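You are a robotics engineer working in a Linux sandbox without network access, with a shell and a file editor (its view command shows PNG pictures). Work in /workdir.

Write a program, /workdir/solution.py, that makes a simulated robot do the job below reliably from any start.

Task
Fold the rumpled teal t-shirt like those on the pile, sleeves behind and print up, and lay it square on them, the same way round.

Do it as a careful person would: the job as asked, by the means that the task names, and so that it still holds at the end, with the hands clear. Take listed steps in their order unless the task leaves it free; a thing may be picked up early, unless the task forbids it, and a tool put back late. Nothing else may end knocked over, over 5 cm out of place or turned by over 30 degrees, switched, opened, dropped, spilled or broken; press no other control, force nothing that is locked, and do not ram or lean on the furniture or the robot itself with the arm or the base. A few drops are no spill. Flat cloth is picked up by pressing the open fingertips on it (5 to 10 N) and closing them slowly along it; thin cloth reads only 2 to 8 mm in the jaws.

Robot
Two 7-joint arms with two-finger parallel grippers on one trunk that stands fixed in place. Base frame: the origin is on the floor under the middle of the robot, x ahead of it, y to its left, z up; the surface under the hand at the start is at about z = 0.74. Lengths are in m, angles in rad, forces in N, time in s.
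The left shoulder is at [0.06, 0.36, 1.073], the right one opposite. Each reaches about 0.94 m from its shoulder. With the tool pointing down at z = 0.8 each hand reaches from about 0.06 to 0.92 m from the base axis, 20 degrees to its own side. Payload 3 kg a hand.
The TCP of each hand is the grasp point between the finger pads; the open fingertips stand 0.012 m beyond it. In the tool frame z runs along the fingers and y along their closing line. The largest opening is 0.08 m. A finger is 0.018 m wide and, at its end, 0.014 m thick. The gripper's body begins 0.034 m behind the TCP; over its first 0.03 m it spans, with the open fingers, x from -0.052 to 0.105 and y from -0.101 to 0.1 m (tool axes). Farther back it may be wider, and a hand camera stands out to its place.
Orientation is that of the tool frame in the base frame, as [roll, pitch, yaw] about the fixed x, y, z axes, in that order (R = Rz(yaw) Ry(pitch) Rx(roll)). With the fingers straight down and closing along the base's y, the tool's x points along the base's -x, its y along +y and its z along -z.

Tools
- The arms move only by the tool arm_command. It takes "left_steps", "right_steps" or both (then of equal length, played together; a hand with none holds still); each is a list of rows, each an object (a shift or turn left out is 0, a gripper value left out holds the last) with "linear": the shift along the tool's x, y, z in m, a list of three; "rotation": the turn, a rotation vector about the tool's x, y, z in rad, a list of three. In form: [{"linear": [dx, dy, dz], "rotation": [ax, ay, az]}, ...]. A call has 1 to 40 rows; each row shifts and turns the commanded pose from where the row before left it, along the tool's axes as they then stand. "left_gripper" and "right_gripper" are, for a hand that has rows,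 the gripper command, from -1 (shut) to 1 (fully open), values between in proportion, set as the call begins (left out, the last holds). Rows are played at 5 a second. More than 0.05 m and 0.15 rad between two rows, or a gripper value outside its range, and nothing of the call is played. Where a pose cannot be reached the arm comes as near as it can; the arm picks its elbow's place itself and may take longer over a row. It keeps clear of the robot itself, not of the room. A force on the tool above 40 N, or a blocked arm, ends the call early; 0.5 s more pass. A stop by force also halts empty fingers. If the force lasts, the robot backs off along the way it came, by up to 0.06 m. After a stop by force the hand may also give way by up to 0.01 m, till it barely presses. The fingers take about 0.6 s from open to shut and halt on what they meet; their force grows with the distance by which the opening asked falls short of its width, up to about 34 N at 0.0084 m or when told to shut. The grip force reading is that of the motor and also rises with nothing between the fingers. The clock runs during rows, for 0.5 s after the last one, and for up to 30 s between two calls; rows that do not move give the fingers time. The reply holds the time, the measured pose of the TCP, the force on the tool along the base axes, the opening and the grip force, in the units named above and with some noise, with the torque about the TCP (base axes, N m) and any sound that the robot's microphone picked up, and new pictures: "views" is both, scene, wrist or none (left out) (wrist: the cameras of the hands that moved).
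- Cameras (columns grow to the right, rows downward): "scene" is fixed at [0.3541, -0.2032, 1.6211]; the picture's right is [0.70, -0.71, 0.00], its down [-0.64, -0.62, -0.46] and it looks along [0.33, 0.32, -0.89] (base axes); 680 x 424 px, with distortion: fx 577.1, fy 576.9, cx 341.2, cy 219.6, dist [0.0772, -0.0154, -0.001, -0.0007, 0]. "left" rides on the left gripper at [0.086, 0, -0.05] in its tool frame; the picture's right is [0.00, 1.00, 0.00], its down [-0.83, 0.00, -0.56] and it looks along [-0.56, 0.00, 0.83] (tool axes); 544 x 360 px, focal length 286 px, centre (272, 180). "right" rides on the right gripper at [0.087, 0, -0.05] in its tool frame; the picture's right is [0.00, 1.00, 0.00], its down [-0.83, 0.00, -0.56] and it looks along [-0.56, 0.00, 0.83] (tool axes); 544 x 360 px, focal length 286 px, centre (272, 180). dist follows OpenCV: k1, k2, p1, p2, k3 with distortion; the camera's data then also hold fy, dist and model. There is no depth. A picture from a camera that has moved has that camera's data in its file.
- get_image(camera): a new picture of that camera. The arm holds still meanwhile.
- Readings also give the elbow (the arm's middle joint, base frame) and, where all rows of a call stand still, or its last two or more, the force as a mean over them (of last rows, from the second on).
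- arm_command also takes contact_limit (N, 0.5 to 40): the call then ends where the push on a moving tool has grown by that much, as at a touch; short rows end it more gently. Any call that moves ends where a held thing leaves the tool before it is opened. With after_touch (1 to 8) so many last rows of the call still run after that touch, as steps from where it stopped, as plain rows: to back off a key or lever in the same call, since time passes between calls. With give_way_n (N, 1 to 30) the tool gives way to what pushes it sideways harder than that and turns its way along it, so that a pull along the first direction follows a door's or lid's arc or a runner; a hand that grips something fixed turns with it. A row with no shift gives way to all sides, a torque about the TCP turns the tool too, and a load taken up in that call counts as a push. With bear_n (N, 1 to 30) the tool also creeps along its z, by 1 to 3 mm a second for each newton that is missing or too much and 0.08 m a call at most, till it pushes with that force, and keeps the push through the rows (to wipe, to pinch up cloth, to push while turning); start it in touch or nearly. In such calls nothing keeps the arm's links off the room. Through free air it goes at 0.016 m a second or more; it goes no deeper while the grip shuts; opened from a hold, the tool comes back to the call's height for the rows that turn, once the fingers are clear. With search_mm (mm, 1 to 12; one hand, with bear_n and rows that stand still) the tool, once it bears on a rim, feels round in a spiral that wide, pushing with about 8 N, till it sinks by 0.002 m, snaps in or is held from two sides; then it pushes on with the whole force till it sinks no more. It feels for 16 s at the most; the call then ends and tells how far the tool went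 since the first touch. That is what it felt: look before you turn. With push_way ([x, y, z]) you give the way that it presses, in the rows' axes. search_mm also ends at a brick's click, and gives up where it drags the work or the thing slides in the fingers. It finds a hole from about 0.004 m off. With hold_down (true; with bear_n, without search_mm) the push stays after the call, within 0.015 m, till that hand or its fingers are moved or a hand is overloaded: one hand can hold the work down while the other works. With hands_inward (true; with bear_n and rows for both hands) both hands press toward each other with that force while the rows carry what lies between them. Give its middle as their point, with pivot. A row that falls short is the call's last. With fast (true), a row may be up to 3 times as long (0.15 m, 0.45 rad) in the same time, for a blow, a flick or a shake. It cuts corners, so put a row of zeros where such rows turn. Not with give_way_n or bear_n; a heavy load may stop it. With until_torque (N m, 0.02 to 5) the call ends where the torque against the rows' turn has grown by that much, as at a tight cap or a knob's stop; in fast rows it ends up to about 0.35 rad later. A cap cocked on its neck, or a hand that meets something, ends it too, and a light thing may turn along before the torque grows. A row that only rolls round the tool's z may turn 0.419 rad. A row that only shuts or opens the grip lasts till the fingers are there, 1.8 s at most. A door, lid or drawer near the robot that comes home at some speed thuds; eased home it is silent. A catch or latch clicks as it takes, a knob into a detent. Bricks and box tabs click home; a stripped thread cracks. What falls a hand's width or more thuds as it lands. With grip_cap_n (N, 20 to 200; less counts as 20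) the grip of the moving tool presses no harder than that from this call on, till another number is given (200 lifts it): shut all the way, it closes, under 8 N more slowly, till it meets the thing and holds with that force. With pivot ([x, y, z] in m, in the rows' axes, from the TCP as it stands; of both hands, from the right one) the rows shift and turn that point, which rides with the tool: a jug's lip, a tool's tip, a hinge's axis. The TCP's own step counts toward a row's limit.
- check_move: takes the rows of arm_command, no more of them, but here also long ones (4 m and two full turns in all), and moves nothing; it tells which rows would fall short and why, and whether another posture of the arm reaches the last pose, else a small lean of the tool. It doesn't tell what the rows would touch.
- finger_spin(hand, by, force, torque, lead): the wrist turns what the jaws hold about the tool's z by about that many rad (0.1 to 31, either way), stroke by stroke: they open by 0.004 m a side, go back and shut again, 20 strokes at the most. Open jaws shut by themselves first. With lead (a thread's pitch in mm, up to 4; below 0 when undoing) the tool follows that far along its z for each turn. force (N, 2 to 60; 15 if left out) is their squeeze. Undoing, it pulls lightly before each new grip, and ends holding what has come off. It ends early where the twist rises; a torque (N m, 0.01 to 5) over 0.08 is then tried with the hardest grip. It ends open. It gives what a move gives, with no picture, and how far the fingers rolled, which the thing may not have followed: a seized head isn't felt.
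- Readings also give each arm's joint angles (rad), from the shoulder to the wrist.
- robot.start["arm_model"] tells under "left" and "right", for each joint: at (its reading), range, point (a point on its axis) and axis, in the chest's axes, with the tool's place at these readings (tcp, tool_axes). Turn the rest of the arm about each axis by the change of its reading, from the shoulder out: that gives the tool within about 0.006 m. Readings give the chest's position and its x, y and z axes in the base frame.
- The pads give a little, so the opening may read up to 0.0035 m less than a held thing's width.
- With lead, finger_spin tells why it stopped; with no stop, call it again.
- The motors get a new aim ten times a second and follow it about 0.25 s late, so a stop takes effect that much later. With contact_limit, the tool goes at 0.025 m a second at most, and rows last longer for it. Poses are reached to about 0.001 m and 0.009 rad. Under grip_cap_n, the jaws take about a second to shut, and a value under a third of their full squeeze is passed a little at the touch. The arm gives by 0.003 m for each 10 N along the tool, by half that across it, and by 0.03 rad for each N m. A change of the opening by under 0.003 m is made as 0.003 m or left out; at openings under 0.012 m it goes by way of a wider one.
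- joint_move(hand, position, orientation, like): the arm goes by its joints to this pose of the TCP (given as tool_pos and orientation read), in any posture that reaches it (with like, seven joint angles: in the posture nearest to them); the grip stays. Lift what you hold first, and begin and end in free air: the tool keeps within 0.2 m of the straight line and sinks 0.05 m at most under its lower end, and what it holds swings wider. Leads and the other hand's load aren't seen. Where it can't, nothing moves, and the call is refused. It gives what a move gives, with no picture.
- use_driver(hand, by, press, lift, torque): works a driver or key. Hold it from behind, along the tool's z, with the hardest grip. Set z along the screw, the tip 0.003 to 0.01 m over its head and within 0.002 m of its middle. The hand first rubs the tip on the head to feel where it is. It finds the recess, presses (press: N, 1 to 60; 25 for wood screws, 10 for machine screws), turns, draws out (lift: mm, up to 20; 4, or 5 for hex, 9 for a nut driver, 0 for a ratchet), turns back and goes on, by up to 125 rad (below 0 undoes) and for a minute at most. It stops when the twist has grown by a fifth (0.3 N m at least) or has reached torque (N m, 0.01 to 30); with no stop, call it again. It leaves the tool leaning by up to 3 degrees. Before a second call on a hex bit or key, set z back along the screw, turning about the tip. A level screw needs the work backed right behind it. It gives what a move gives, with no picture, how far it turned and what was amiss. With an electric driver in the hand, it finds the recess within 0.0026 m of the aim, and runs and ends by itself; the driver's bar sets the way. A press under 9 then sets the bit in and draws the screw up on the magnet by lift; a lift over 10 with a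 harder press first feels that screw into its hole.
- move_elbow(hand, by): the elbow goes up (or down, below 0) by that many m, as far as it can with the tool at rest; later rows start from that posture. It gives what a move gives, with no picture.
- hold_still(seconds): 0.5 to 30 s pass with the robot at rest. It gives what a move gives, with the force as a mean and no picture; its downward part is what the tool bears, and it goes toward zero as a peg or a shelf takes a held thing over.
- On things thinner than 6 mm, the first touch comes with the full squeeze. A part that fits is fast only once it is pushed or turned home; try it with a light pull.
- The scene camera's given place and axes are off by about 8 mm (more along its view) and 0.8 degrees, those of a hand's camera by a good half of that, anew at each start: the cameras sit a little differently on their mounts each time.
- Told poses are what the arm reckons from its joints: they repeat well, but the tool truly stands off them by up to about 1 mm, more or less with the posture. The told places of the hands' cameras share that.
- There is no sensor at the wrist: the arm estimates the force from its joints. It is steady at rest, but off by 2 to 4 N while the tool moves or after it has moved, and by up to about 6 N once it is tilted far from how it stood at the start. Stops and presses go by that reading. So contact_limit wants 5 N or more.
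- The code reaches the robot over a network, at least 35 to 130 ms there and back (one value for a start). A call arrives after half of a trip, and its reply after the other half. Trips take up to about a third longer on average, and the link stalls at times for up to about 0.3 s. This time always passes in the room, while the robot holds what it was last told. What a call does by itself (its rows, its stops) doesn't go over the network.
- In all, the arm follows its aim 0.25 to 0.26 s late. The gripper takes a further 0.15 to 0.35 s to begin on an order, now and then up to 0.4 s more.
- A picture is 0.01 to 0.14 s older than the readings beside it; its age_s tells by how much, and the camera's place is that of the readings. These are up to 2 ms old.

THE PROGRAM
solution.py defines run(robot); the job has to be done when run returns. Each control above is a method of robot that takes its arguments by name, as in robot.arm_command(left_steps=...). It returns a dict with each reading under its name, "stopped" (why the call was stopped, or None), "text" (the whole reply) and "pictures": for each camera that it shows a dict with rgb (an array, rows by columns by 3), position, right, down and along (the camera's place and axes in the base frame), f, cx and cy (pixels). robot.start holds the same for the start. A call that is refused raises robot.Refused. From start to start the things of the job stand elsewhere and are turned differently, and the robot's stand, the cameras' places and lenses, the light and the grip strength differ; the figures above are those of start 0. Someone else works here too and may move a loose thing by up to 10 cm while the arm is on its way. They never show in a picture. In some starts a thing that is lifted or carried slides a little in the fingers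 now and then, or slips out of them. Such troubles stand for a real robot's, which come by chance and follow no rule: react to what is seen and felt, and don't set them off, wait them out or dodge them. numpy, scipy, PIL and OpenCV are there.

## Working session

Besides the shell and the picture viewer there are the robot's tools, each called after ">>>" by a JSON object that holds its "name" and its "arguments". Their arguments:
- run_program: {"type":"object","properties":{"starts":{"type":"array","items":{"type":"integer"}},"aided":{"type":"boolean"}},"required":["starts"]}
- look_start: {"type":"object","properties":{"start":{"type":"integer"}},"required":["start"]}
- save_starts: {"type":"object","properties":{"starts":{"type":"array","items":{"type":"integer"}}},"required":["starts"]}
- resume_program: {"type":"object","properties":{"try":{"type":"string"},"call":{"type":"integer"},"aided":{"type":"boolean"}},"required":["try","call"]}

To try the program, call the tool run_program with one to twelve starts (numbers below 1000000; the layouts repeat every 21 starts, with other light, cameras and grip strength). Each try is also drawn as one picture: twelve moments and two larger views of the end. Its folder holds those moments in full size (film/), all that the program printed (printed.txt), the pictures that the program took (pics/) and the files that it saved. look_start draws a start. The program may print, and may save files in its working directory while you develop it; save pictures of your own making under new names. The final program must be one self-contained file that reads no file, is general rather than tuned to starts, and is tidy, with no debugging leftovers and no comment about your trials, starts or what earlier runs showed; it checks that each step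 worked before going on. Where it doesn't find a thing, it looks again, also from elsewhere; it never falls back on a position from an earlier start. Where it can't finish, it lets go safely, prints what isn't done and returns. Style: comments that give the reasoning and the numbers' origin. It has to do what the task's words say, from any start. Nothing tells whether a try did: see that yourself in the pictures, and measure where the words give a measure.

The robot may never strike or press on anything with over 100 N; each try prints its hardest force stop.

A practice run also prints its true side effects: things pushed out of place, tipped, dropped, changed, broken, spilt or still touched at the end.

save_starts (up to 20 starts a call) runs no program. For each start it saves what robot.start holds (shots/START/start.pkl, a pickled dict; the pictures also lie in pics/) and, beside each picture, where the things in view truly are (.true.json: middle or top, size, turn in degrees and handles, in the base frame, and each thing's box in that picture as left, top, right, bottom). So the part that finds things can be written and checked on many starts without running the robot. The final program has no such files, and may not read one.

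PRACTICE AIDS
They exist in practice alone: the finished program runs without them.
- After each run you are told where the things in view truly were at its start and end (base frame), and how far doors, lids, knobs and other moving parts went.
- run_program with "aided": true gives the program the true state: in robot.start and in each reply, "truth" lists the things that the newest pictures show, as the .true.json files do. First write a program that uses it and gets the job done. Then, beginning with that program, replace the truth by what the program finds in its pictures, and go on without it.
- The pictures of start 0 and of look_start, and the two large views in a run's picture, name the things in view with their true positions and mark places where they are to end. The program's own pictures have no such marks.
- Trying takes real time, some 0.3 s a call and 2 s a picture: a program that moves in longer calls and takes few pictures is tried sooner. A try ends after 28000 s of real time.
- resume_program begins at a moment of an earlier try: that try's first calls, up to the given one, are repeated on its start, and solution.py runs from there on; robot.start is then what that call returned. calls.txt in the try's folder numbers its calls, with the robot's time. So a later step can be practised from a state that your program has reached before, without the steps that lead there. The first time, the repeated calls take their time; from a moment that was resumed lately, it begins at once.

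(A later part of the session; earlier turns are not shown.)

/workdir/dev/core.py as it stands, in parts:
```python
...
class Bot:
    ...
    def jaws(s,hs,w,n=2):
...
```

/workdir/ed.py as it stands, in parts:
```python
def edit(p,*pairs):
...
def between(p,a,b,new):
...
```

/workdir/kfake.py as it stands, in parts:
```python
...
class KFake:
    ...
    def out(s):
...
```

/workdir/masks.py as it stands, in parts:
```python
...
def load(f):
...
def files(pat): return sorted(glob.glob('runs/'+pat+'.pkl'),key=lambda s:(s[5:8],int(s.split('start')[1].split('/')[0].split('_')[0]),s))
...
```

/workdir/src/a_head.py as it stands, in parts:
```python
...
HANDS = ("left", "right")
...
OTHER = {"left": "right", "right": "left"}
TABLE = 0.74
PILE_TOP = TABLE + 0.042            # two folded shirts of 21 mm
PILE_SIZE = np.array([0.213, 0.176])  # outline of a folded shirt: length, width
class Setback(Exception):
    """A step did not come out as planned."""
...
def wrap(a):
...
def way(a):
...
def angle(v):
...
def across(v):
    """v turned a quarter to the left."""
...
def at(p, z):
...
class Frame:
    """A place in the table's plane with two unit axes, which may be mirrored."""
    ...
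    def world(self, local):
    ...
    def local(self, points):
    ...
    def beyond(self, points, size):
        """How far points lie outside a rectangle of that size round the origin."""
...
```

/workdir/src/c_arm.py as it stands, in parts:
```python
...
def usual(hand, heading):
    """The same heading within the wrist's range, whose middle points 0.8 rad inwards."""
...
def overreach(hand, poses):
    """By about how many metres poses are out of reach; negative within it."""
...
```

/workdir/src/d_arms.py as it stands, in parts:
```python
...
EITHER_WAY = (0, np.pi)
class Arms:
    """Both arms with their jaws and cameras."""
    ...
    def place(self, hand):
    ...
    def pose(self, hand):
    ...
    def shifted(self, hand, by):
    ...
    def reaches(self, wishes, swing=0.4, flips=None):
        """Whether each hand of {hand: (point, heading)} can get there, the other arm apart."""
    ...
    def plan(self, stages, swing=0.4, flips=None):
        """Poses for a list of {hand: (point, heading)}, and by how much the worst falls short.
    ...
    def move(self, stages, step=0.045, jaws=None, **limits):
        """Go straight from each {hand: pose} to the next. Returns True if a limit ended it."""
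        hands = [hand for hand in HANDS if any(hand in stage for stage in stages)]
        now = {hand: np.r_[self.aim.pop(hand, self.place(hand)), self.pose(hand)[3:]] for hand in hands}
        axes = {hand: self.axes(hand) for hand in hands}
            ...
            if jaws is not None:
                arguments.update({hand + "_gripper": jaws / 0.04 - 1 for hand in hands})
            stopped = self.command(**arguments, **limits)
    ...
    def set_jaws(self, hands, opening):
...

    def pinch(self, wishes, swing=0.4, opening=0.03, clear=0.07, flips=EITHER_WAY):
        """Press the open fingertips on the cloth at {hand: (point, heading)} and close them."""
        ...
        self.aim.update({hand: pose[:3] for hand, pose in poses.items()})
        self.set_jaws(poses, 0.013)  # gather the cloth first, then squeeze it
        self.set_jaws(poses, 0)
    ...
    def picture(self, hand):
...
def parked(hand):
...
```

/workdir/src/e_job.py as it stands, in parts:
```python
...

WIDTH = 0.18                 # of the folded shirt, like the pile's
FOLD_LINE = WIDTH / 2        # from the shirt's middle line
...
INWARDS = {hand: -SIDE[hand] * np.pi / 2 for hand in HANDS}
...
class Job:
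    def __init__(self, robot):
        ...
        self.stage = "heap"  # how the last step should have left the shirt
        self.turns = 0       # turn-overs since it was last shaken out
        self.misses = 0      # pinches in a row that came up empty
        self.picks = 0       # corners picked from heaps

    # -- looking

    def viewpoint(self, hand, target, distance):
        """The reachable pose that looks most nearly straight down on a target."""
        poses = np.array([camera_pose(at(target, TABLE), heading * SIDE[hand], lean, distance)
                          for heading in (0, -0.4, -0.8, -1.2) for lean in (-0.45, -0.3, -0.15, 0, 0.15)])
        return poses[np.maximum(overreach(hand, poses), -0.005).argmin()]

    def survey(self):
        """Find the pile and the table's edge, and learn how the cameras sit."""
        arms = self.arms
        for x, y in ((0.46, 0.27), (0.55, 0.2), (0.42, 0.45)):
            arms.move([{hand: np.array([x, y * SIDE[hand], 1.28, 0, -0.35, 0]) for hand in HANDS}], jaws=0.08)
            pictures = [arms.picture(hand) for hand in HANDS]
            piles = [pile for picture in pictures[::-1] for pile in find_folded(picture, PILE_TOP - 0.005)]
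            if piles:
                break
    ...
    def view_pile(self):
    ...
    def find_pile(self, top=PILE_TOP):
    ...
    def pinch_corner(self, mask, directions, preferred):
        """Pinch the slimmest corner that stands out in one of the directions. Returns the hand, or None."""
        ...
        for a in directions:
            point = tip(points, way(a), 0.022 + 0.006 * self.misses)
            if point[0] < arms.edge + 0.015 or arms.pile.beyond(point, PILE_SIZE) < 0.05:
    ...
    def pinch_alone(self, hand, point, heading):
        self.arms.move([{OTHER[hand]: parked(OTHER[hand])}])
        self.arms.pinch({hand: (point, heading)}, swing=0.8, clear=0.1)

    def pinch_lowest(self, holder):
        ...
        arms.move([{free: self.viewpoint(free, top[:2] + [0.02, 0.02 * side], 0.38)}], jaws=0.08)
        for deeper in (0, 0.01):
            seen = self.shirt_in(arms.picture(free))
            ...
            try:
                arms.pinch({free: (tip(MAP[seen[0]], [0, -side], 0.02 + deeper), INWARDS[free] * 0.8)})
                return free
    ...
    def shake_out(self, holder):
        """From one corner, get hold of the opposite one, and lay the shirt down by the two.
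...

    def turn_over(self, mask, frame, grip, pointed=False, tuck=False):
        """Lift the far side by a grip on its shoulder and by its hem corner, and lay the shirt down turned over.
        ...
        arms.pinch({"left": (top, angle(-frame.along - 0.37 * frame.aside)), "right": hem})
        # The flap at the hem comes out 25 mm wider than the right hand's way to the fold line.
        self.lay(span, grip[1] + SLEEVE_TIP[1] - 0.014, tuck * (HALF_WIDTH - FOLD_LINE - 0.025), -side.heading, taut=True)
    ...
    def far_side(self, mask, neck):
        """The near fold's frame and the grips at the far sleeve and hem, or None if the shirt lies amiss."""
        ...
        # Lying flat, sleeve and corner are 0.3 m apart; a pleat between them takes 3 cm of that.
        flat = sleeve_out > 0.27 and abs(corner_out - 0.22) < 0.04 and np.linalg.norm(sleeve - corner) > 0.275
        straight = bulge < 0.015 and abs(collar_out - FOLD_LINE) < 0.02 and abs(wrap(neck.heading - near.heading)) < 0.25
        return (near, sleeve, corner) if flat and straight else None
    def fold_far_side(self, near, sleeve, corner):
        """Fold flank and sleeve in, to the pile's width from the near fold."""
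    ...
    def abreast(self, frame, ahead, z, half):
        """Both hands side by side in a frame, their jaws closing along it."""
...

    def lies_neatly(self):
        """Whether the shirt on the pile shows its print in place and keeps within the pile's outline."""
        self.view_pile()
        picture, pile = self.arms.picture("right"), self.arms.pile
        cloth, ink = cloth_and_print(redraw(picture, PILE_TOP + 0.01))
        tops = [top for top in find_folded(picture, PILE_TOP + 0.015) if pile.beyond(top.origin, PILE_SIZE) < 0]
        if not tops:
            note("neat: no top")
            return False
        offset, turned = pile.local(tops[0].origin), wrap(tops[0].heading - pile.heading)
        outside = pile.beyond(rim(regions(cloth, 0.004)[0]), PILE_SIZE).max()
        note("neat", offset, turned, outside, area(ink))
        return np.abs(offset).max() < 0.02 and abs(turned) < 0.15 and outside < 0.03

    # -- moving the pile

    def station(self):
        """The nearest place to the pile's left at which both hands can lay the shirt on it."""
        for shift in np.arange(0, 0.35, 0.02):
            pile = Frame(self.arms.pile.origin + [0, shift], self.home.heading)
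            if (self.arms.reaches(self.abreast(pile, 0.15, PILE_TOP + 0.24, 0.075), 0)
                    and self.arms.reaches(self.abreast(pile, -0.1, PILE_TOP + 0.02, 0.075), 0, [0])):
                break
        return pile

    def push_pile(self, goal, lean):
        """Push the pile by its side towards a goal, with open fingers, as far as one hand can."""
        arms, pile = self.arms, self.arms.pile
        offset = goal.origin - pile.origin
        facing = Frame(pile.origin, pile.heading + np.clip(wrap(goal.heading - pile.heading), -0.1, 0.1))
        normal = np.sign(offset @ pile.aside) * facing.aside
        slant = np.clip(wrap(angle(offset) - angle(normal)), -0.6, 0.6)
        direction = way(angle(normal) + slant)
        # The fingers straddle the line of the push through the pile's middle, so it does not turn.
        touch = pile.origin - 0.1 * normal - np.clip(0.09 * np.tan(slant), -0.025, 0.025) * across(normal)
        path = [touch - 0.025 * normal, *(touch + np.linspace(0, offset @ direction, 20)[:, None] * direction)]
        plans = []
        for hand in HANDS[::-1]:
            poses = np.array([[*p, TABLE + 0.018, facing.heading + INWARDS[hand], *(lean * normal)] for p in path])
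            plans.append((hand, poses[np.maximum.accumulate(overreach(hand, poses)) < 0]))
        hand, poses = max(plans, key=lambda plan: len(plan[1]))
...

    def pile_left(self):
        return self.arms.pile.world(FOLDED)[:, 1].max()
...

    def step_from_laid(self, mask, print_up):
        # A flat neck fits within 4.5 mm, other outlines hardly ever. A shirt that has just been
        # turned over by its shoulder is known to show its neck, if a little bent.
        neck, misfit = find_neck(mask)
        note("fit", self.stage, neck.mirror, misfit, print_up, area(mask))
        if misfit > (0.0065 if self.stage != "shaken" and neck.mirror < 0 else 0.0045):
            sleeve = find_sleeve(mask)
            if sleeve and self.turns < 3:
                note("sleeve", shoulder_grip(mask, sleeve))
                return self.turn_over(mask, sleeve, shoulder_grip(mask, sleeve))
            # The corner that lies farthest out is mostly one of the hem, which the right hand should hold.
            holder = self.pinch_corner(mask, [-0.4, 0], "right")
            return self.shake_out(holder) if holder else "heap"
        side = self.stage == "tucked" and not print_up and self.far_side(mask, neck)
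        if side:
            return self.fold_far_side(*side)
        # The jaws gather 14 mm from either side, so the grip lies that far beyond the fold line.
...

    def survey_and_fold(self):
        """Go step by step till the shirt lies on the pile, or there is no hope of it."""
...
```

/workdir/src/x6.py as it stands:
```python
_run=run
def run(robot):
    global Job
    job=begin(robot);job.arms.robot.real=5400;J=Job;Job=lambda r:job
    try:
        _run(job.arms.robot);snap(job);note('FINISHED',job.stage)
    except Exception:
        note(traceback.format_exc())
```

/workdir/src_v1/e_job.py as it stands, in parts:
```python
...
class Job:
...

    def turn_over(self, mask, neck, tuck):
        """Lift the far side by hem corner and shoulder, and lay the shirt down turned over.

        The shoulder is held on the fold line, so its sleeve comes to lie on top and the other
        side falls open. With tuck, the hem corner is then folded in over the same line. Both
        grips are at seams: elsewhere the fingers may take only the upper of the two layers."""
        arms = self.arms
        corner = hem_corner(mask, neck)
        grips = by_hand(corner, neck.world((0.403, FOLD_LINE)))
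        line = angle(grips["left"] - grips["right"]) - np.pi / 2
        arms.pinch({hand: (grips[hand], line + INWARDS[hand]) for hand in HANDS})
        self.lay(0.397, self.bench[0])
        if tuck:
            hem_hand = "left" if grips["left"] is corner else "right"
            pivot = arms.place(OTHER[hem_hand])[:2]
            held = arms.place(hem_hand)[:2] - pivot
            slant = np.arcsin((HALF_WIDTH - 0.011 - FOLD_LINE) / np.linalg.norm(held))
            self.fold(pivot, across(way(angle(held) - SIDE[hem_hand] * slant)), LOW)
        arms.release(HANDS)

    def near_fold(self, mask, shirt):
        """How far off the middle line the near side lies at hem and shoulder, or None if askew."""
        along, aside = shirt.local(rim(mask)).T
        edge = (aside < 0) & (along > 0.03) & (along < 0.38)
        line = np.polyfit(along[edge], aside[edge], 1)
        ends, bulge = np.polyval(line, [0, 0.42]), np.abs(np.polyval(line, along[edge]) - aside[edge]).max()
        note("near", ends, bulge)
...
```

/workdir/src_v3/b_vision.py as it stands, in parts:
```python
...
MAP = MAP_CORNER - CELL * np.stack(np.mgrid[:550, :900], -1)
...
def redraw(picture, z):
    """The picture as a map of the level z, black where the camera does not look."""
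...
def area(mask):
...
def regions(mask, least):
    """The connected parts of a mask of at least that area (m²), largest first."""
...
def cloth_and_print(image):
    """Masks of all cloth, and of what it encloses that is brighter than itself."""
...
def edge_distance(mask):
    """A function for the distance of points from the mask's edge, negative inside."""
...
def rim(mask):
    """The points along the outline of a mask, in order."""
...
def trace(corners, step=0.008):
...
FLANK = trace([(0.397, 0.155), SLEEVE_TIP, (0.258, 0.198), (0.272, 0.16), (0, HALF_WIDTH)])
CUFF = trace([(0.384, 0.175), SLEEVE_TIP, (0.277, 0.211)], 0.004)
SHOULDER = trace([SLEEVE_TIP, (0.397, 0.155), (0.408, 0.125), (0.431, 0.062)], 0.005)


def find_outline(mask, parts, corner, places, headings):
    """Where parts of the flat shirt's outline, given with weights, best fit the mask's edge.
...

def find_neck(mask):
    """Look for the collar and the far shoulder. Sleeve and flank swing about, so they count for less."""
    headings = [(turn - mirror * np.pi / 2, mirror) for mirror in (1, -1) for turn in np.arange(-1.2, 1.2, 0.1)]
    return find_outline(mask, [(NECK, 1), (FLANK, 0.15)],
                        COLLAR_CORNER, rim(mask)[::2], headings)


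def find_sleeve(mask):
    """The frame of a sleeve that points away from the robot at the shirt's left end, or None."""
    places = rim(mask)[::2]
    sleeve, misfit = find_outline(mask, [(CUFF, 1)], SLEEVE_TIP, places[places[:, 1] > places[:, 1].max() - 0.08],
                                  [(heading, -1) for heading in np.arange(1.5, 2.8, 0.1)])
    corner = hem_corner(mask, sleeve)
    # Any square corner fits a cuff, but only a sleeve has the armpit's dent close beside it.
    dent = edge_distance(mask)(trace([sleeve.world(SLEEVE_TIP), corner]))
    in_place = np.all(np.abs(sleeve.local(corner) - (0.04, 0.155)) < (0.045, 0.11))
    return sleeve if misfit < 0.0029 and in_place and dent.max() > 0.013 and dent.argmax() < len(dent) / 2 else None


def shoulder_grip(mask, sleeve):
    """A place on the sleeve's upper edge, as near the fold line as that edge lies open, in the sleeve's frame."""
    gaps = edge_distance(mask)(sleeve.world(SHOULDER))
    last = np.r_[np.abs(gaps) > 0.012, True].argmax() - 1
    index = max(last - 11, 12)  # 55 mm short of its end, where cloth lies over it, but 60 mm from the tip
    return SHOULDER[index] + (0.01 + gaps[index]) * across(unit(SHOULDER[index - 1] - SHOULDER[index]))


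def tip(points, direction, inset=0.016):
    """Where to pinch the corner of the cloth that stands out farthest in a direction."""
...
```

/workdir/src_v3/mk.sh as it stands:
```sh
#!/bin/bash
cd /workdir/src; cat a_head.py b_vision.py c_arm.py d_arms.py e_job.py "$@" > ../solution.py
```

```bash
cd /workdir; cp -r src src_v4; cat ed.py; cat > e1.py <<'EOF'
from ed import *
between('b_vision.py','def find_outline(','def tip(','''def find_neck(mask):
    """Where the flat shirt's collar and far shoulder best fit the mask's edge. Returns frame and misfit."""
    distance, places = edge_distance(mask), rim(mask)[::2, None]

    def misfit(frame, shifts=0):
        # Other cloth may hide an edge, but no edge can lie on the bare table.
        gaps = [distance(shifts + frame.world(part[::2])) for part in (NECK, FLANK)]
        neck, flank = (np.where(gap > 0, gap, np.minimum(-gap, 0.012)).mean(-1) for gap in gaps)
        return neck + 0.15 * flank  # sleeve and flank swing about, so they count for less

    fits = []
    for mirror, turn in itertools.product((1, -1), np.arange(-1.2, 1.2, 0.1)):
        turned = Frame((0, 0), turn - mirror * np.pi / 2, mirror)
        shifts = places - turned.world(COLLAR_CORNER)
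        fits.append(settle(distance, NECK, Frame(shifts[misfit(turned, shifts).argmin(), 0], turned.heading, mirror))[0])
    frame = min(fits, key=misfit)
    return frame, misfit(frame)


def is_sleeve(mask, corner):
    """Whether the outline has a dent, the armpit, close to a corner. Beside hem corners it is straight within 8 mm."""
    hull = cv2.convexHull(MAP[mask & (np.linalg.norm(MAP - corner, axis=-1) < 0.13)].astype("f4"))[:, 0]
    return edge_distance(mask)(trace([*hull, hull[0]])).max() > 0.0085


''')
edit('b_vision.py',('''CUFF = trace([(0.384, 0.175), SLEEVE_TIP, (0.277, 0.211)], 0.004)
SHOULDER = trace([SLEEVE_TIP, (0.397, 0.155), (0.408, 0.125), (0.431, 0.062)], 0.005)
''',''))
edit('d_arms.py',
('''        """Go straight from each {hand: pose} to the next. Returns True if a limit ended it."""''',
 '''        """Go straight from each {hand: pose} to the next. Returns True if a limit ended it.

        jaws is the opening to set, one for all hands that move or {hand: opening}."""'''),
('''                arguments.update({hand + "_gripper": jaws / 0.04 - 1 for hand in hands})''',
 '''                arguments.update({hand + "_gripper": (jaws[hand] if isinstance(jaws, dict) else jaws) / 0.04 - 1
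                                  for hand in hands})'''),
('''clear=0.07, flips=EITHER_WAY):''','''clear=0.07, flips=EITHER_WAY, scoop=None):'''),
('''        self.set_jaws(poses, 0.013)  # gather''','''        if scoop is not None:
            poses["right"] = poses["right"] + np.r_[scoop, 0, 0, 0, 0]
            self.move([poses], step=0.008, jaws=0.013)
            self.aim.update({hand: pose[:3] for hand, pose in poses.items()})
        self.set_jaws(poses, 0.013)  # gather'''))
edit('e_job.py',
('''WIDTH = 0.18                 # of the folded shirt, like the pile's''','''WIDTH = 0.17                 # 6 mm under the pile's, as the folds open a little when they are lifted'''),
('''tip(points, way(a), 0.022 + 0.006 * self.misses)''','''tip(points, way(a), 0.018 + 0.007 * self.misses)'''),
('''        self.arms.pinch({hand: (point, heading)}, swing=0.8, clear=0.1)''',
 '''        # Jaws this wide straddle a corner and take both layers; from on top they take only the upper one.
        self.arms.pinch({hand: (point, heading)}, swing=0.8, opening=0.055, clear=0.1)'''),
('''        for deeper in (0, 0.01):''','''        for inset, opening in ((0.02, 0.045), (0.026, 0.06), (0.035, 0.075)):'''),
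('''                arms.pinch({free: (tip(MAP[seen[0]], [0, -side], 0.02 + deeper), INWARDS[free] * 0.8)})''',
 '''                arms.pinch({free: (tip(MAP[seen[0]], [0, -side], inset), INWARDS[free] * 0.8)}, opening=opening)'''),
('''        self.turns = 0
        return "shaken"
''','''        self.turns = 0
        return "shaken"

    def shake_again(self, mask):
        """Shake the shirt out from the corner that is most likely to leave a sleeve in the left hand.

        Hanging from a sleeve also frees the other sleeve and sets front and back right on each other."""
        left, right = (tip(MAP[mask], way(a), 0) for a in (0.8, -0.8))
        if is_sleeve(mask, left):
            holder = self.pinch_corner(mask, [0.8], "left")
        elif is_sleeve(mask, right):
            holder = self.pinch_corner(mask, [-0.8], "left")
        elif min(left[0], right[0]) - MAP[mask][:, 0].min() > 0.255:
            # It was laid down by both sleeves, and the whole hem lies far out.
            holder = self.pinch_corner(mask, [-0.8], "right")
        else:  # the sleeves are hidden; they fall out when it hangs from a shoulder
            holder = self.pinch_corner(mask, [1.2], "left")
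        note("again", is_sleeve(mask, left), is_sleeve(mask, right), holder)
        return self.shake_out(holder) if holder else "heap"
'''))
between('e_job.py','    def turn_over(','        # The flap at the hem','''    def turn_over(self, mask, neck, tuck):
        """Lift the far side by its shoulder and its hem corner, and lay the shirt down turned over.

        The held sleeve comes to lie on top and the other side falls open. With tuck, the hem corner
        is then folded in."""
        arms = self.arms
        deeper = 0.004 * self.misses
        # The jaws gather 12 mm from either side, so the grip lies that far beyond the fold line.
        grip = np.array([0.408, FOLD_LINE + 0.012])
        top, corner = neck.world(grip - [deeper, 0]), hem_corner(mask, neck)
        side = Frame(corner, angle(top - corner) - np.pi / 2)  # points outwards, with the shoulder to its left
        span = np.linalg.norm(grip - (0.011, 0.143))
        scoop, opening = None, 0.03
        variant = (int(os.getcwd().split('start')[1]) + (self.turns > 2)) % 3
        if self.stage == "shaken":  # the corner is folded to a point, which is taken whole
            hem, opening = (side.world((0, deeper)), side.heading + INWARDS["right"]), 0.04
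        elif variant:
            hem, opening = (side.world((0.001 - deeper, deeper - 0.001)), side.heading - np.pi / 4), 0.055
            span -= 0.008
        else:
            hem, opening = (side.world((0.005 - deeper, 0.002)), side.heading + INWARDS["right"]), 0.04
            scoop = -0.012 * side.along
        note("variant", self.stage, variant)
        arms.pinch({"left": (top, angle(-neck.along - 0.37 * neck.aside)), "right": hem},
                   opening={"left": 0.03, "right": opening}, scoop=scoop)
''')
between('e_job.py','    def step_from_laid(','    def survey_and_fold(','''    def step_from_laid(self, mask, print_up):
        # A flat neck fits within 4.5 mm, other outlines hardly ever. A shirt that has just been
        # turned over by its shoulder is known to show its neck, if a little bent.
        neck, misfit = find_neck(mask)
        note("fit", self.stage, neck.mirror, misfit, print_up, area(mask))
        if neck.mirror > 0 or misfit > (0.0045 if self.stage == "shaken" else 0.0065):
            return self.shake_again(mask)
        side = self.stage == "tucked" and not print_up and self.far_side(mask, neck)
        if side:
            return self.fold_far_side(*side)
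        if self.turns >= 4:
            return self.shake_again(mask)
        # The near sleeve can hide the whole print, so only a print that is seen counts.
        return self.turn_over(mask, neck, tuck=print_up)

''')
edit('e_job.py',
('''abs(corner_out - 0.22) < 0.04 and np.linalg.norm(sleeve - corner) > 0.275''','''abs(corner_out - 0.215) < 0.04 and np.linalg.norm(sleeve - corner) > 0.27'''),
('''flat = sleeve_out > 0.27 and''','''flat = sleeve_out > 0.265 and'''),
('''abs(collar_out - FOLD_LINE) < 0.02 and''','''abs(collar_out - FOLD_LINE + 0.005) < 0.02 and'''))
between('e_job.py','    def lies_neatly(','    def pile_left(','''    def lies_neatly(self):
        """Whether the shirt on the pile shows its print in place and keeps to the pile's outline."""
        self.view_pile()
        pile = self.arms.pile
        cloth, ink = cloth_and_print(redraw(self.arms.picture("right"), PILE_TOP + 0.012))
        top = next((part for part in regions(cloth, 0.004) if pile.beyond(MAP[part], PILE_SIZE).min() < -0.05), None)
        if top is None or not 0.0025 < area(ink & top) < 0.006:
            note("neat: no top")
            return False
        outline = pile.local(rim(top))
        larger = np.ptp(outline, axis=0) - PILE_SIZE
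        outside = pile.beyond(rim(top), PILE_SIZE).max()
        print_off = pile.local(MAP[ink & top].mean(0)) + (PRINT_BELOW - 0.012, 0)
        note("neat", larger, outside, print_off, area(ink & top))
        # 25 mm are allowed, and the pile's rounded sides reach 6 mm beyond the outline that shows from above.
        return larger.max() < 0.037 and outside < 0.031 and np.abs(print_off).max() < 0.035

    # -- moving the pile

    def station(self):
        """The nearest place to the pile's left at which both hands can lay the shirt on it."""
        direction = across(way(max(self.home.heading, -0.15)))  # square to its side, if that does not lead far out
        for shift in np.arange(0, 0.35, 0.02):
            pile = Frame(self.arms.pile.origin + shift * direction, self.home.heading)
            if (self.arms.reaches(self.abreast(pile, 0.15, PILE_TOP + 0.24, 0.075), 0)
                    and self.arms.reaches(self.abreast(pile, -0.1, PILE_TOP + 0.02, 0.075), 0, [0])):
                break
        return pile

    def push_pile(self, goal, turn, loaded):
        """Push the pile with open fingers towards a goal, as far as one hand can, at that angle to its heading."""
        arms, pile = self.arms, self.arms.pile
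        offset = goal.origin - pile.origin
        heading = pile.heading + np.clip(wrap(goal.heading - pile.heading), -0.1, 0.1)
        normal = way(heading + turn)
        # Friction lets the bare pile follow at a slant; under a shirt it only goes square to its side.
        slant = np.clip(wrap(angle(offset) - angle(normal)), -0.6, 0.6) * (not loaded)
        direction = way(angle(normal) + slant)
        # The fingers straddle the line of the push through the pile's middle, so it does not turn.
        touch = (pile.origin - (PILE_SIZE[int(turn != 0)] / 2 + 0.012) * normal
                 - np.clip(0.09 * np.tan(slant), -0.025, 0.025) * across(normal))
        path = [touch - 0.025 * normal, *(touch + np.linspace(0, offset @ direction, 20)[:, None] * direction)]
        plans = []
        # Leaning keeps the gripper's body off a shirt on top; with the camera behind, the table limits that.
        for (flip, lean), hand in itertools.product(((np.pi, 0.5), (0, 0.3)), HANDS[::-1]):
            poses = np.array([[*p, TABLE + 0.018, usual(hand, angle(normal) + flip), *(loaded * lean * normal)] for p in path])
            plans.append((hand, poses[np.maximum.accumulate(overreach(hand, poses)) < -0.005]))
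        hand, poses = max(plans, key=lambda plan: len(plan[1]))
        if len(poses) < 3:
            raise Setback("the pile cannot be pushed from here")
        up = np.array([0, 0, 1, 0, 0, 0])
        arms.move([{hand: poses[0] + 0.12 * up, OTHER[hand]: parked(OTHER[hand])}, {hand: poses[0] + 0.02 * up},
                   {hand: poses[0]}], jaws=0.08)
        # The fingers rise a little as they go, since pressing the pile down would jam it.
        jammed = arms.move([{hand: poses[1]}, {hand: poses[-1] + 0.004 * up}], step=0.005, contact_limit=15)
        note("push", hand, poses[0, 3:], offset, jammed, arms.reading[hand + "_wrist_force"])
        arms.pile = Frame(pile.origin + arms.place(hand)[:2] - touch, heading)
        arms.move([{hand: arms.shifted(hand, at(-back * normal, rise))} for back, rise in ((0.015, 0.005), (0.04, 0.12))])

    def slide_pile(self, goal, loaded=False):
        """Push and look till the pile is at the goal. Returns the number of pushes."""
        for pushes in range(6):
            ahead, aside = self.arms.pile.local(goal.origin)
            if abs(aside) < 0.015 and (ahead < 0.025 or not loaded):
                return pushes
            self.push_pile(goal, np.sign(aside) * np.pi / 2 * (abs(aside) >= 0.015), loaded)
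            seen = self.find_pile(PILE_TOP + 0.02 * loaded)
            note("pile", seen, self.arms.pile.origin - goal.origin, self.arms.pile.heading)
        raise Setback("the pile would not slide")

''')
EOF
python3 e1.py; grep -n "find_sleeve\|shoulder_grip\|SHOULDER\|CUFF" src/[a-e]*.py; sed -n '/def turn_over/,/# -- folding/p' src/e_job.py | tail -12; cat t8.py
```

```text
def edit(p,*pairs):
    p='/workdir/src/'+p;s=open(p).read()
    for a,b in pairs:
        assert s.count(a)==1,(s.count(a),a)
        s=s.replace(a,b)
    open(p,'w').write(s)
def between(p,a,b,new):
    p='/workdir/src/'+p;s=open(p).read();i=s.index(a);j=s.index(b,i) if b else len(s)
    open(p,'w').write(s[:i]+new+s[j:])
        note("variant", self.stage, variant)
        arms.pinch({"left": (top, angle(-neck.along - 0.37 * neck.aside)), "right": hem},
                   opening={"left": 0.03, "right": opening}, scoop=scoop)
        # The flap at the hem comes out 25 mm wider than the right hand's way to the fold line.
        self.lay(span, grip[1] + SLEEVE_TIP[1] - 0.014, tuck * (HALF_WIDTH - FOLD_LINE - 0.025), -side.heading, taut=True)
        if tuck:
            self.fold(arms.place("left")[:2], way(0), LOW)
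        arms.release(HANDS)
        self.turns += 1
        return "tucked" if tuck else "turned"

    # -- folding
"""offline arms test of fold_in_half / stack over layouts"""
import sys,os,glob,pickle,traceback
sys.path.insert(0,'/workdir')
exec(''.join(open('/workdir/src/%s.py'%n).read() for n in('a_head','b_vision','c_arm','d_arms','e_job')))
from kfake import KFake;import kin
def note(*a): pass
LAY={0:(.669,-.326,-8,.43),1:(.561,-.347,10,.39),2:(.662,-.359,-8,.43),3:(.531,-.257,-5,.33),4:(.561,-.25,14,.2),5:(.678,-.285,-8,.48),6:(.516,-.425,-18,.29),7:(.634,-.34,-30,.39),8:(.589,-.25,20,.33),9:(.677,-.333,5,.39),10:(.618,-.418,0,.39),13:(.466,-.256,28,.16),16:(.71,-.412,-2,.48),17:(.595,-.428,16,.33),18:(.598,-.38,6,.43),15:(.673,-.26,-20,.43)}
_c={}
def rec(f):
    if f not in _c:
        D=pickle.load(open(glob.glob('/workdir/runs/017_start%s_*.pkl'%f)[0],'rb'));j=Job.__new__(Job);j.arms=Arms.__new__(Arms);j.arms.pile=Frame(*D['pile']);_c[f]=j.shirt_in(D['pic']),D['centre']-[0.16,0]
    return _c[f]
def command(s,**k):
    s.robot.tag='/'.join([f.name for f in traceback.extract_stack(limit=6) if f.name not in('command','move','set_jaws')][-2:])
    s.reading=s.robot.arm_command(**k)
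    for h in HANDS: s.reading[h+'_width']=0.003;s.reading[h+'_finger_force']=30
Arms.command=command;Arms.picture=lambda s,h:h;find_folded=lambda *a:[]
def make(st):
    x,y,h,e=LAY[st];r=KFake(st);job=Job(r);job.home=job.arms.pile=Frame((x,y),np.radians(h));job.arms.edge=e;job.choose_bench()
    job.arms.move([{h:parked(h) for h in HANDS}]);return job
def do(job,stage,f):
    low={'right':rec('0/037'),'left':rec('0/063')}
    def shirt_in(hand,z=0):
        m,b=low[hand] if 'pinch_lowest' in [f.name for f in traceback.extract_stack()] else rec(f)
        return [np.roll(k,np.round(-(job.bench-b)/CELL).astype(int),(0,1)) for k in m]
    job.shirt_in=shirt_in;job.stage=stage;r=job.arms.robot;r.log=[]
    try: job.step();e=''
    except Setback as x: e=str(x)
    g=min(r.log,key=lambda l:l['gap'][0]);l=min(r.log,key=lambda l:l['lim'][0]);er=max(r.log,key=lambda l:l['err'])
    return dict(gap=g['gap'][0],gt=g['tag']+':'+'-'.join(g['gap'][1:]),lim=l['lim'][0],lt=l['tag']+':'+l['lim'][1],err=er['err'],e=e)
def fmt(o): return 'gap %.3f %-38s lim %.2f %-26s err %.3f %s'%(o['gap'],o['gt'],o['lim'],o['lt'],o['err'],o['e'])
if __name__=='__main__':
    stage=sys.argv[1]
    for a in sys.argv[2:]:
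        l,r=map(float,a.split(','));ELB[stage]=dict(left=l,right=r);print('==',a)
        for st in (0,1,3,5,6,7,13,15,16,17):
            print(st,fmt(do(make(st),stage,{'strip':'16/123','packet':'1/088'}[stage])),flush=True)
```

```bash
cd /workdir; cat > t16.py <<'EOF'
from t8 import *
import os
N=[]
def note(*a): N.append(a)
import t8;t8.note=note
for st in map(int,sys.argv[1:]):
    job=make(st);r=job.arms.robot;r.log=[];del N[:]
    try:
        g=job.station();job.slide_pile(g);at_=job.arms.pile.origin.copy();job.slide_pile(job.home,True);e=''
    except Setback as x: e=str(x)
    o=''
    if r.log:
        gg=min(r.log,key=lambda l:l['gap'][0]);l=min(r.log,key=lambda l:l['lim'][0]);o='gap %.3f lim %.2f err %.3f'%(gg['gap'][0],l['lim'][0],max(l['err'] for l in r.log))
    print(st,g.origin.round(2),(job.arms.pile.origin-job.home.origin).round(3),o,e,[(n[1][0],n[2].round(2).tolist()) for n in N if n[0]=='push'],flush=True)
    for var in (0,1):
        os.getcwd=lambda:'start%d'%var
        for stage,f in (('turned','6/074'),('turned','16/102'),('shaken','3/056'),('shaken','0/056'),('shaken','2/130')):
            if st in (0,5,16) and (stage=='turned' or var):
                o=do(job,stage,f)
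                if o['gap']<0.03 or o['lim']<0.12 or o['err']>0.003 or o['e']: print('   ',st,var,stage,f,fmt(o),flush=True)
EOF
(OMP_NUM_THREADS=1 python3 t16.py 0 1 2 3 4 5 6 7 > o1.txt 2>&1 &) ; OMP_NUM_THREADS=1 python3 t16.py 8 9 10 13 15 16 17 18; sleep 20; cat o1.txt
```

```text
8 [ 0.59 -0.25] [0. 0.]   []
9 [ 0.67 -0.25] [-0.  0.] gap 0.455 lim 0.52 err 0.000  [('r', [-1.48, -0.0, 0.0]), ('r', [1.66, 0.04, -0.5])]
10 [ 0.62 -0.3 ] [-0.  0.] gap 0.486 lim 0.52 err 0.000  [('r', [-1.57, 0.0, 0.0]), ('r', [1.57, 0.0, -0.5])]
13 [ 0.47 -0.26] [0. 0.]   []
15 [ 0.7 -0.1] [-0.01   0.065] gap 0.393 lim 0.51 err 0.000 the pile cannot be pushed from here [('r', [1.22, 0.0, 0.0]), ('l', [-1.92, -0.1, -0.28])]
16 [ 0.72 -0.13] [0.008 0.221] gap 0.402 lim 0.51 err 0.000 the pile cannot be pushed from here [('r', [1.54, 0.0, 0.0]), ('l', [-1.61, -0.01, -0.3])]
17 [ 0.58 -0.39] [-0. -0.] gap 0.524 lim 0.53 err 0.000  [('r', [-1.29, -0.0, 0.0]), ('r', [1.85, 0.14, -0.48])]
18 [ 0.59 -0.34] [-0.  0.] gap 0.501 lim 0.52 err 0.000  [('r', [-1.47, -0.0, 0.0]), ('r', [1.68, 0.05, -0.5])]
0 [ 0.69 -0.17] [-0.  0.] gap 0.386 lim 0.50 err 0.000  [('r', [1.43, 0.0, 0.0]), ('l', [-1.71, -0.04, -0.3]), ('r', [1.43, -0.07, -0.5])]
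1 [ 0.56 -0.35] [0. 0.]   []
2 [ 0.69 -0.14] [-0.  0.] gap 0.385 lim 0.50 err 0.000  [('r', [1.43, 0.0, 0.0]), ('l', [-1.71, -0.04, -0.3]), ('r', [1.43, -0.07, -0.5])]
3 [ 0.53 -0.26] [0. 0.]   []
4 [ 0.56 -0.23] [-0. -0.] gap 0.386 lim 0.51 err 0.000  [('r', [-1.33, -0.0, 0.0]), ('r', [1.82, 0.12, -0.49])]
5 [ 0.7  -0.15] [-0.  0.] gap 0.385 lim 0.50 err 0.000  [('r', [1.43, 0.0, 0.0]), ('l', [-1.71, -0.04, -0.3]), ('r', [1.43, -0.07, -0.5])]
6 [ 0.53 -0.33] [-0.016  0.005] gap 0.499 lim 0.45 err 0.000  [('r', [-1.88, 0.0, 0.0]), ('r', [1.26, -0.15, -0.48])]
7 [ 0.67 -0.12] [-0.  0.] gap 0.201 lim 0.20 err 0.000  [('r', [1.05, 0.0, 0.0]), ('l', [-2.09, -0.15, -0.26]), ('r', [1.05, -0.25, -0.43]), ('l', [-3.67, 0.43, -0.25])]
```

```bash
cd /workdir; cat > e2.py <<'EOF'
from ed import *
edit('e_job.py',('''((np.pi, 0.5), (0, 0.3)), HANDS''','''((np.pi, 0.5), (np.pi, 0.3), (0, 0.3)), HANDS'''),
('''        direction = across(way(max(self.home.heading, -0.15)))  # square to its side, if that does not lead far out
''','''        direction = self.home.aside if self.home.heading > 0 else way(np.pi / 2)  # never farther out
'''),
('''overreach(hand, poses)) < -0.005]))''','''overreach(hand, poses)) < 0]))'''))
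EOF
python3 e2.py; sed -i 's/if st in (0,5,16) and/if st in () and/' t16.py;  OMP_NUM_THREADS=1 python3 t16.py 0 2 5 6 7 9 10 15 16 17 18
```

```text
0 [ 0.67 -0.19] [-0.019  0.003] gap 0.395 lim 0.52 err 0.000  [('r', [1.43, 0.0, 0.0]), ('r', [1.43, -0.07, -0.5])]
2 [ 0.66 -0.2 ] [-0.022  0.003] gap 0.400 lim 0.52 err 0.000  [('r', [1.43, 0.0, 0.0]), ('r', [1.43, -0.07, -0.5])]
5 [ 0.68 -0.18] [-0.014  0.002] gap 0.398 lim 0.52 err 0.000  [('r', [1.43, 0.0, 0.0]), ('r', [1.43, -0.07, -0.5])]
6 [ 0.52 -0.34] [-0.024  0.008] gap 0.500 lim 0.48 err 0.000  [('r', [-1.88, 0.0, 0.0]), ('r', [1.26, -0.15, -0.48])]
7 [ 0.63 -0.16] [-0.  0.] gap 0.201 lim 0.19 err 0.000  [('r', [1.05, 0.0, 0.0]), ('r', [1.05, -0.15, -0.26]), ('l', [-3.67, 0.43, -0.25])]
9 [ 0.67 -0.25] [-0.  0.] gap 0.455 lim 0.52 err 0.000  [('r', [-1.48, -0.0, 0.0]), ('r', [1.66, 0.04, -0.5])]
10 [ 0.62 -0.3 ] [-0.  0.] gap 0.486 lim 0.52 err 0.000  [('r', [-1.57, 0.0, 0.0]), ('r', [1.57, 0.0, -0.5])]
15 [ 0.67 -0.14] [-0.  0.] gap 0.242 lim 0.25 err 0.000  [('r', [1.22, 0.0, 0.0]), ('l', [-1.92, -0.1, -0.28]), ('l', [-3.49, 0.47, -0.17])]
16 [ 0.71 -0.15] [-0.009  0.   ] gap 0.405 lim 0.48 err 0.000  [('r', [-1.61, 0.0, 0.0]), ('r', [1.54, -0.01, -0.3])]
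17 [ 0.58 -0.39] [-0. -0.] gap 0.524 lim 0.53 err 0.000  [('r', [-1.29, -0.0, 0.0]), ('r', [1.85, 0.14, -0.48])]
18 [ 0.59 -0.34] [-0.  0.] gap 0.501 lim 0.52 err 0.000  [('r', [-1.47, -0.0, 0.0]), ('r', [1.68, 0.05, -0.5])]
```

```bash
cd /workdir/src; sed -i 's/real=5400/real=4300/' x6.py; ./mk.sh z_dev.py x6.py; cd ..; cat t11.py | head -30; OMP_NUM_THREADS=1 timeout 500 python3 t11.py 2 2>&1 | tail -15
```

```text
import sys,os
os.makedirs('/tmp/fk',exist_ok=True);os.chdir('/tmp/fk');os.system('rm -f *');sys.path.insert(0,'/workdir')
exec(open('/workdir/solution.py').read())
from kfake import KFake
src=open('/workdir/fake.py').read();exec(src[src.index('class Fake'):src.index('run(Fake')])
class F(KFake):
    def __init__(s,st): KFake.__init__(s,st);s.base=Fake(st,[]).base
    get_image=Fake.get_image
    def arm_command(s,**k):
        L=KFake.arm_command(s,**k);L['time_s']+=8
        for h in HANDS: L[h+'_finger_force']=30
        return L
run(F(int(sys.argv[1])));os.system('grep -v "t=\|pose\|^span" log.txt | cut -c1-150 | tr "\n" "|" | cut -c1-2500')
/workdir/t11.py:13: SyntaxWarning: invalid escape sequence '\|'
  run(F(int(sys.argv[1])));os.system('grep -v "t=\|pose\|^span" log.txt | cut -c1-150 | tr "\n" "|" | cut -c1-2500')
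/tmp/fk|cal left 4 [ 0.   0.  -0.  -0.   0.   0.  -0.   0.  -0.   0.  -0.   0.   0.   0.   0.2 -0.   0. ] [ 0.629 -0.359  0.777]|cal right 6 [ 0.  -0.   0.  -0.   0.  -0.  -0.  -0.  -0.   0.   0.   0.   0.  -0.   0.1  0.  -0.  -0.   0.2 -0.  -0. ] [ 0.63  -0.359  0.777]|edge 0.426 [0.461 0.14 ] [ 0.663 -0.363] -0.1382|STAGE shaken|fit shaken 1 0.0178 False 0.0314|again True True left|STAGE shaken|fit shaken 1 0.0178 False 0.0314|again True True left|STAGE shaken|fit shaken 1 0.0178 False 0.0314|again True True left|STAGE shaken|fit shaken 1 0.0178 False 0.0314|again True True left|STAGE shaken|fit shaken 1 0.0177 False 0.0314|again True True left|STAGE shaken|fit shaken 1 0.0178 False 0.0314|again True True left|STAGE shaken|fit shaken 1 0.0177 False 0.0314|again True True left|STAGE shaken|fit shaken 1 0.0178 False 0.0314|again True True left|STAGE shaken|FINISHED shaken|
Not done: the shirt could not be folded and laid on the pile.
```

```bash
cd /workdir; cat > t17.py <<'EOF'
from masks import *
import masks
def note(*a): print('  ',*[np.round(x,4) if not isinstance(x,str) else x for x in a],end=' ')
masks.note=note
for f in files(sys.argv[1]+'_*/*lies_neatly_r'):
    D=pickle.load(open(f,'rb'));j=Job.__new__(Job);j.arms=Arms.__new__(Arms);j.arms.pile=Frame(*D['pile']);j.view_pile=lambda:0;j.arms.picture=lambda h:D['pic']
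    print(f[9:-4],j.lies_neatly())
EOF
python3 t17.py 021
```

```text
   neat [0.0075 0.0272] 0.0181 [ 0.0062 -0.0191] 0.0039 start22/168_lies_neatly_r True
   neat [0.0063 0.0254] 0.0164 [ 0.0023 -0.0178] 0.0042 start23/216_lies_neatly_r True
   neat [0.008  0.0265] 0.017 [ 0.0042 -0.0089] 0.0043 start23/223_lies_neatly_r True
   neat [0.0007 0.0276] 0.0225 [-0.0149 -0.0281] 0.0035 start25/332_lies_neatly_r True
   neat [-0.0006  0.0279] 0.0278 [-0.0023 -0.03  ] 0.0034 start25/345_lies_neatly_r True
   neat [0.0077 0.0171] 0.0105 [ 0.0014 -0.0144] 0.0038 start27/138_lies_neatly_r True
   neat [0.0097 0.0162] 0.0142 [ 0.0047 -0.0133] 0.0038 start27/145_lies_neatly_r True
   neat [0.0034 0.0276] 0.0231 [ 0.0014 -0.0044] 0.0033 start28/293_lies_neatly_r True
   neat [0.005  0.0248] 0.0243 [0.004  0.0065] 0.0033 start28/305_lies_neatly_r True
   neat [0.009  0.0315] 0.0193 [-0.0058 -0.0084] 0.0042 start29/148_lies_neatly_r True
   neat [0.0247 0.0403] 0.0273 [ 0.0137 -0.0044] 0.004 start37/308_lies_neatly_r False
```

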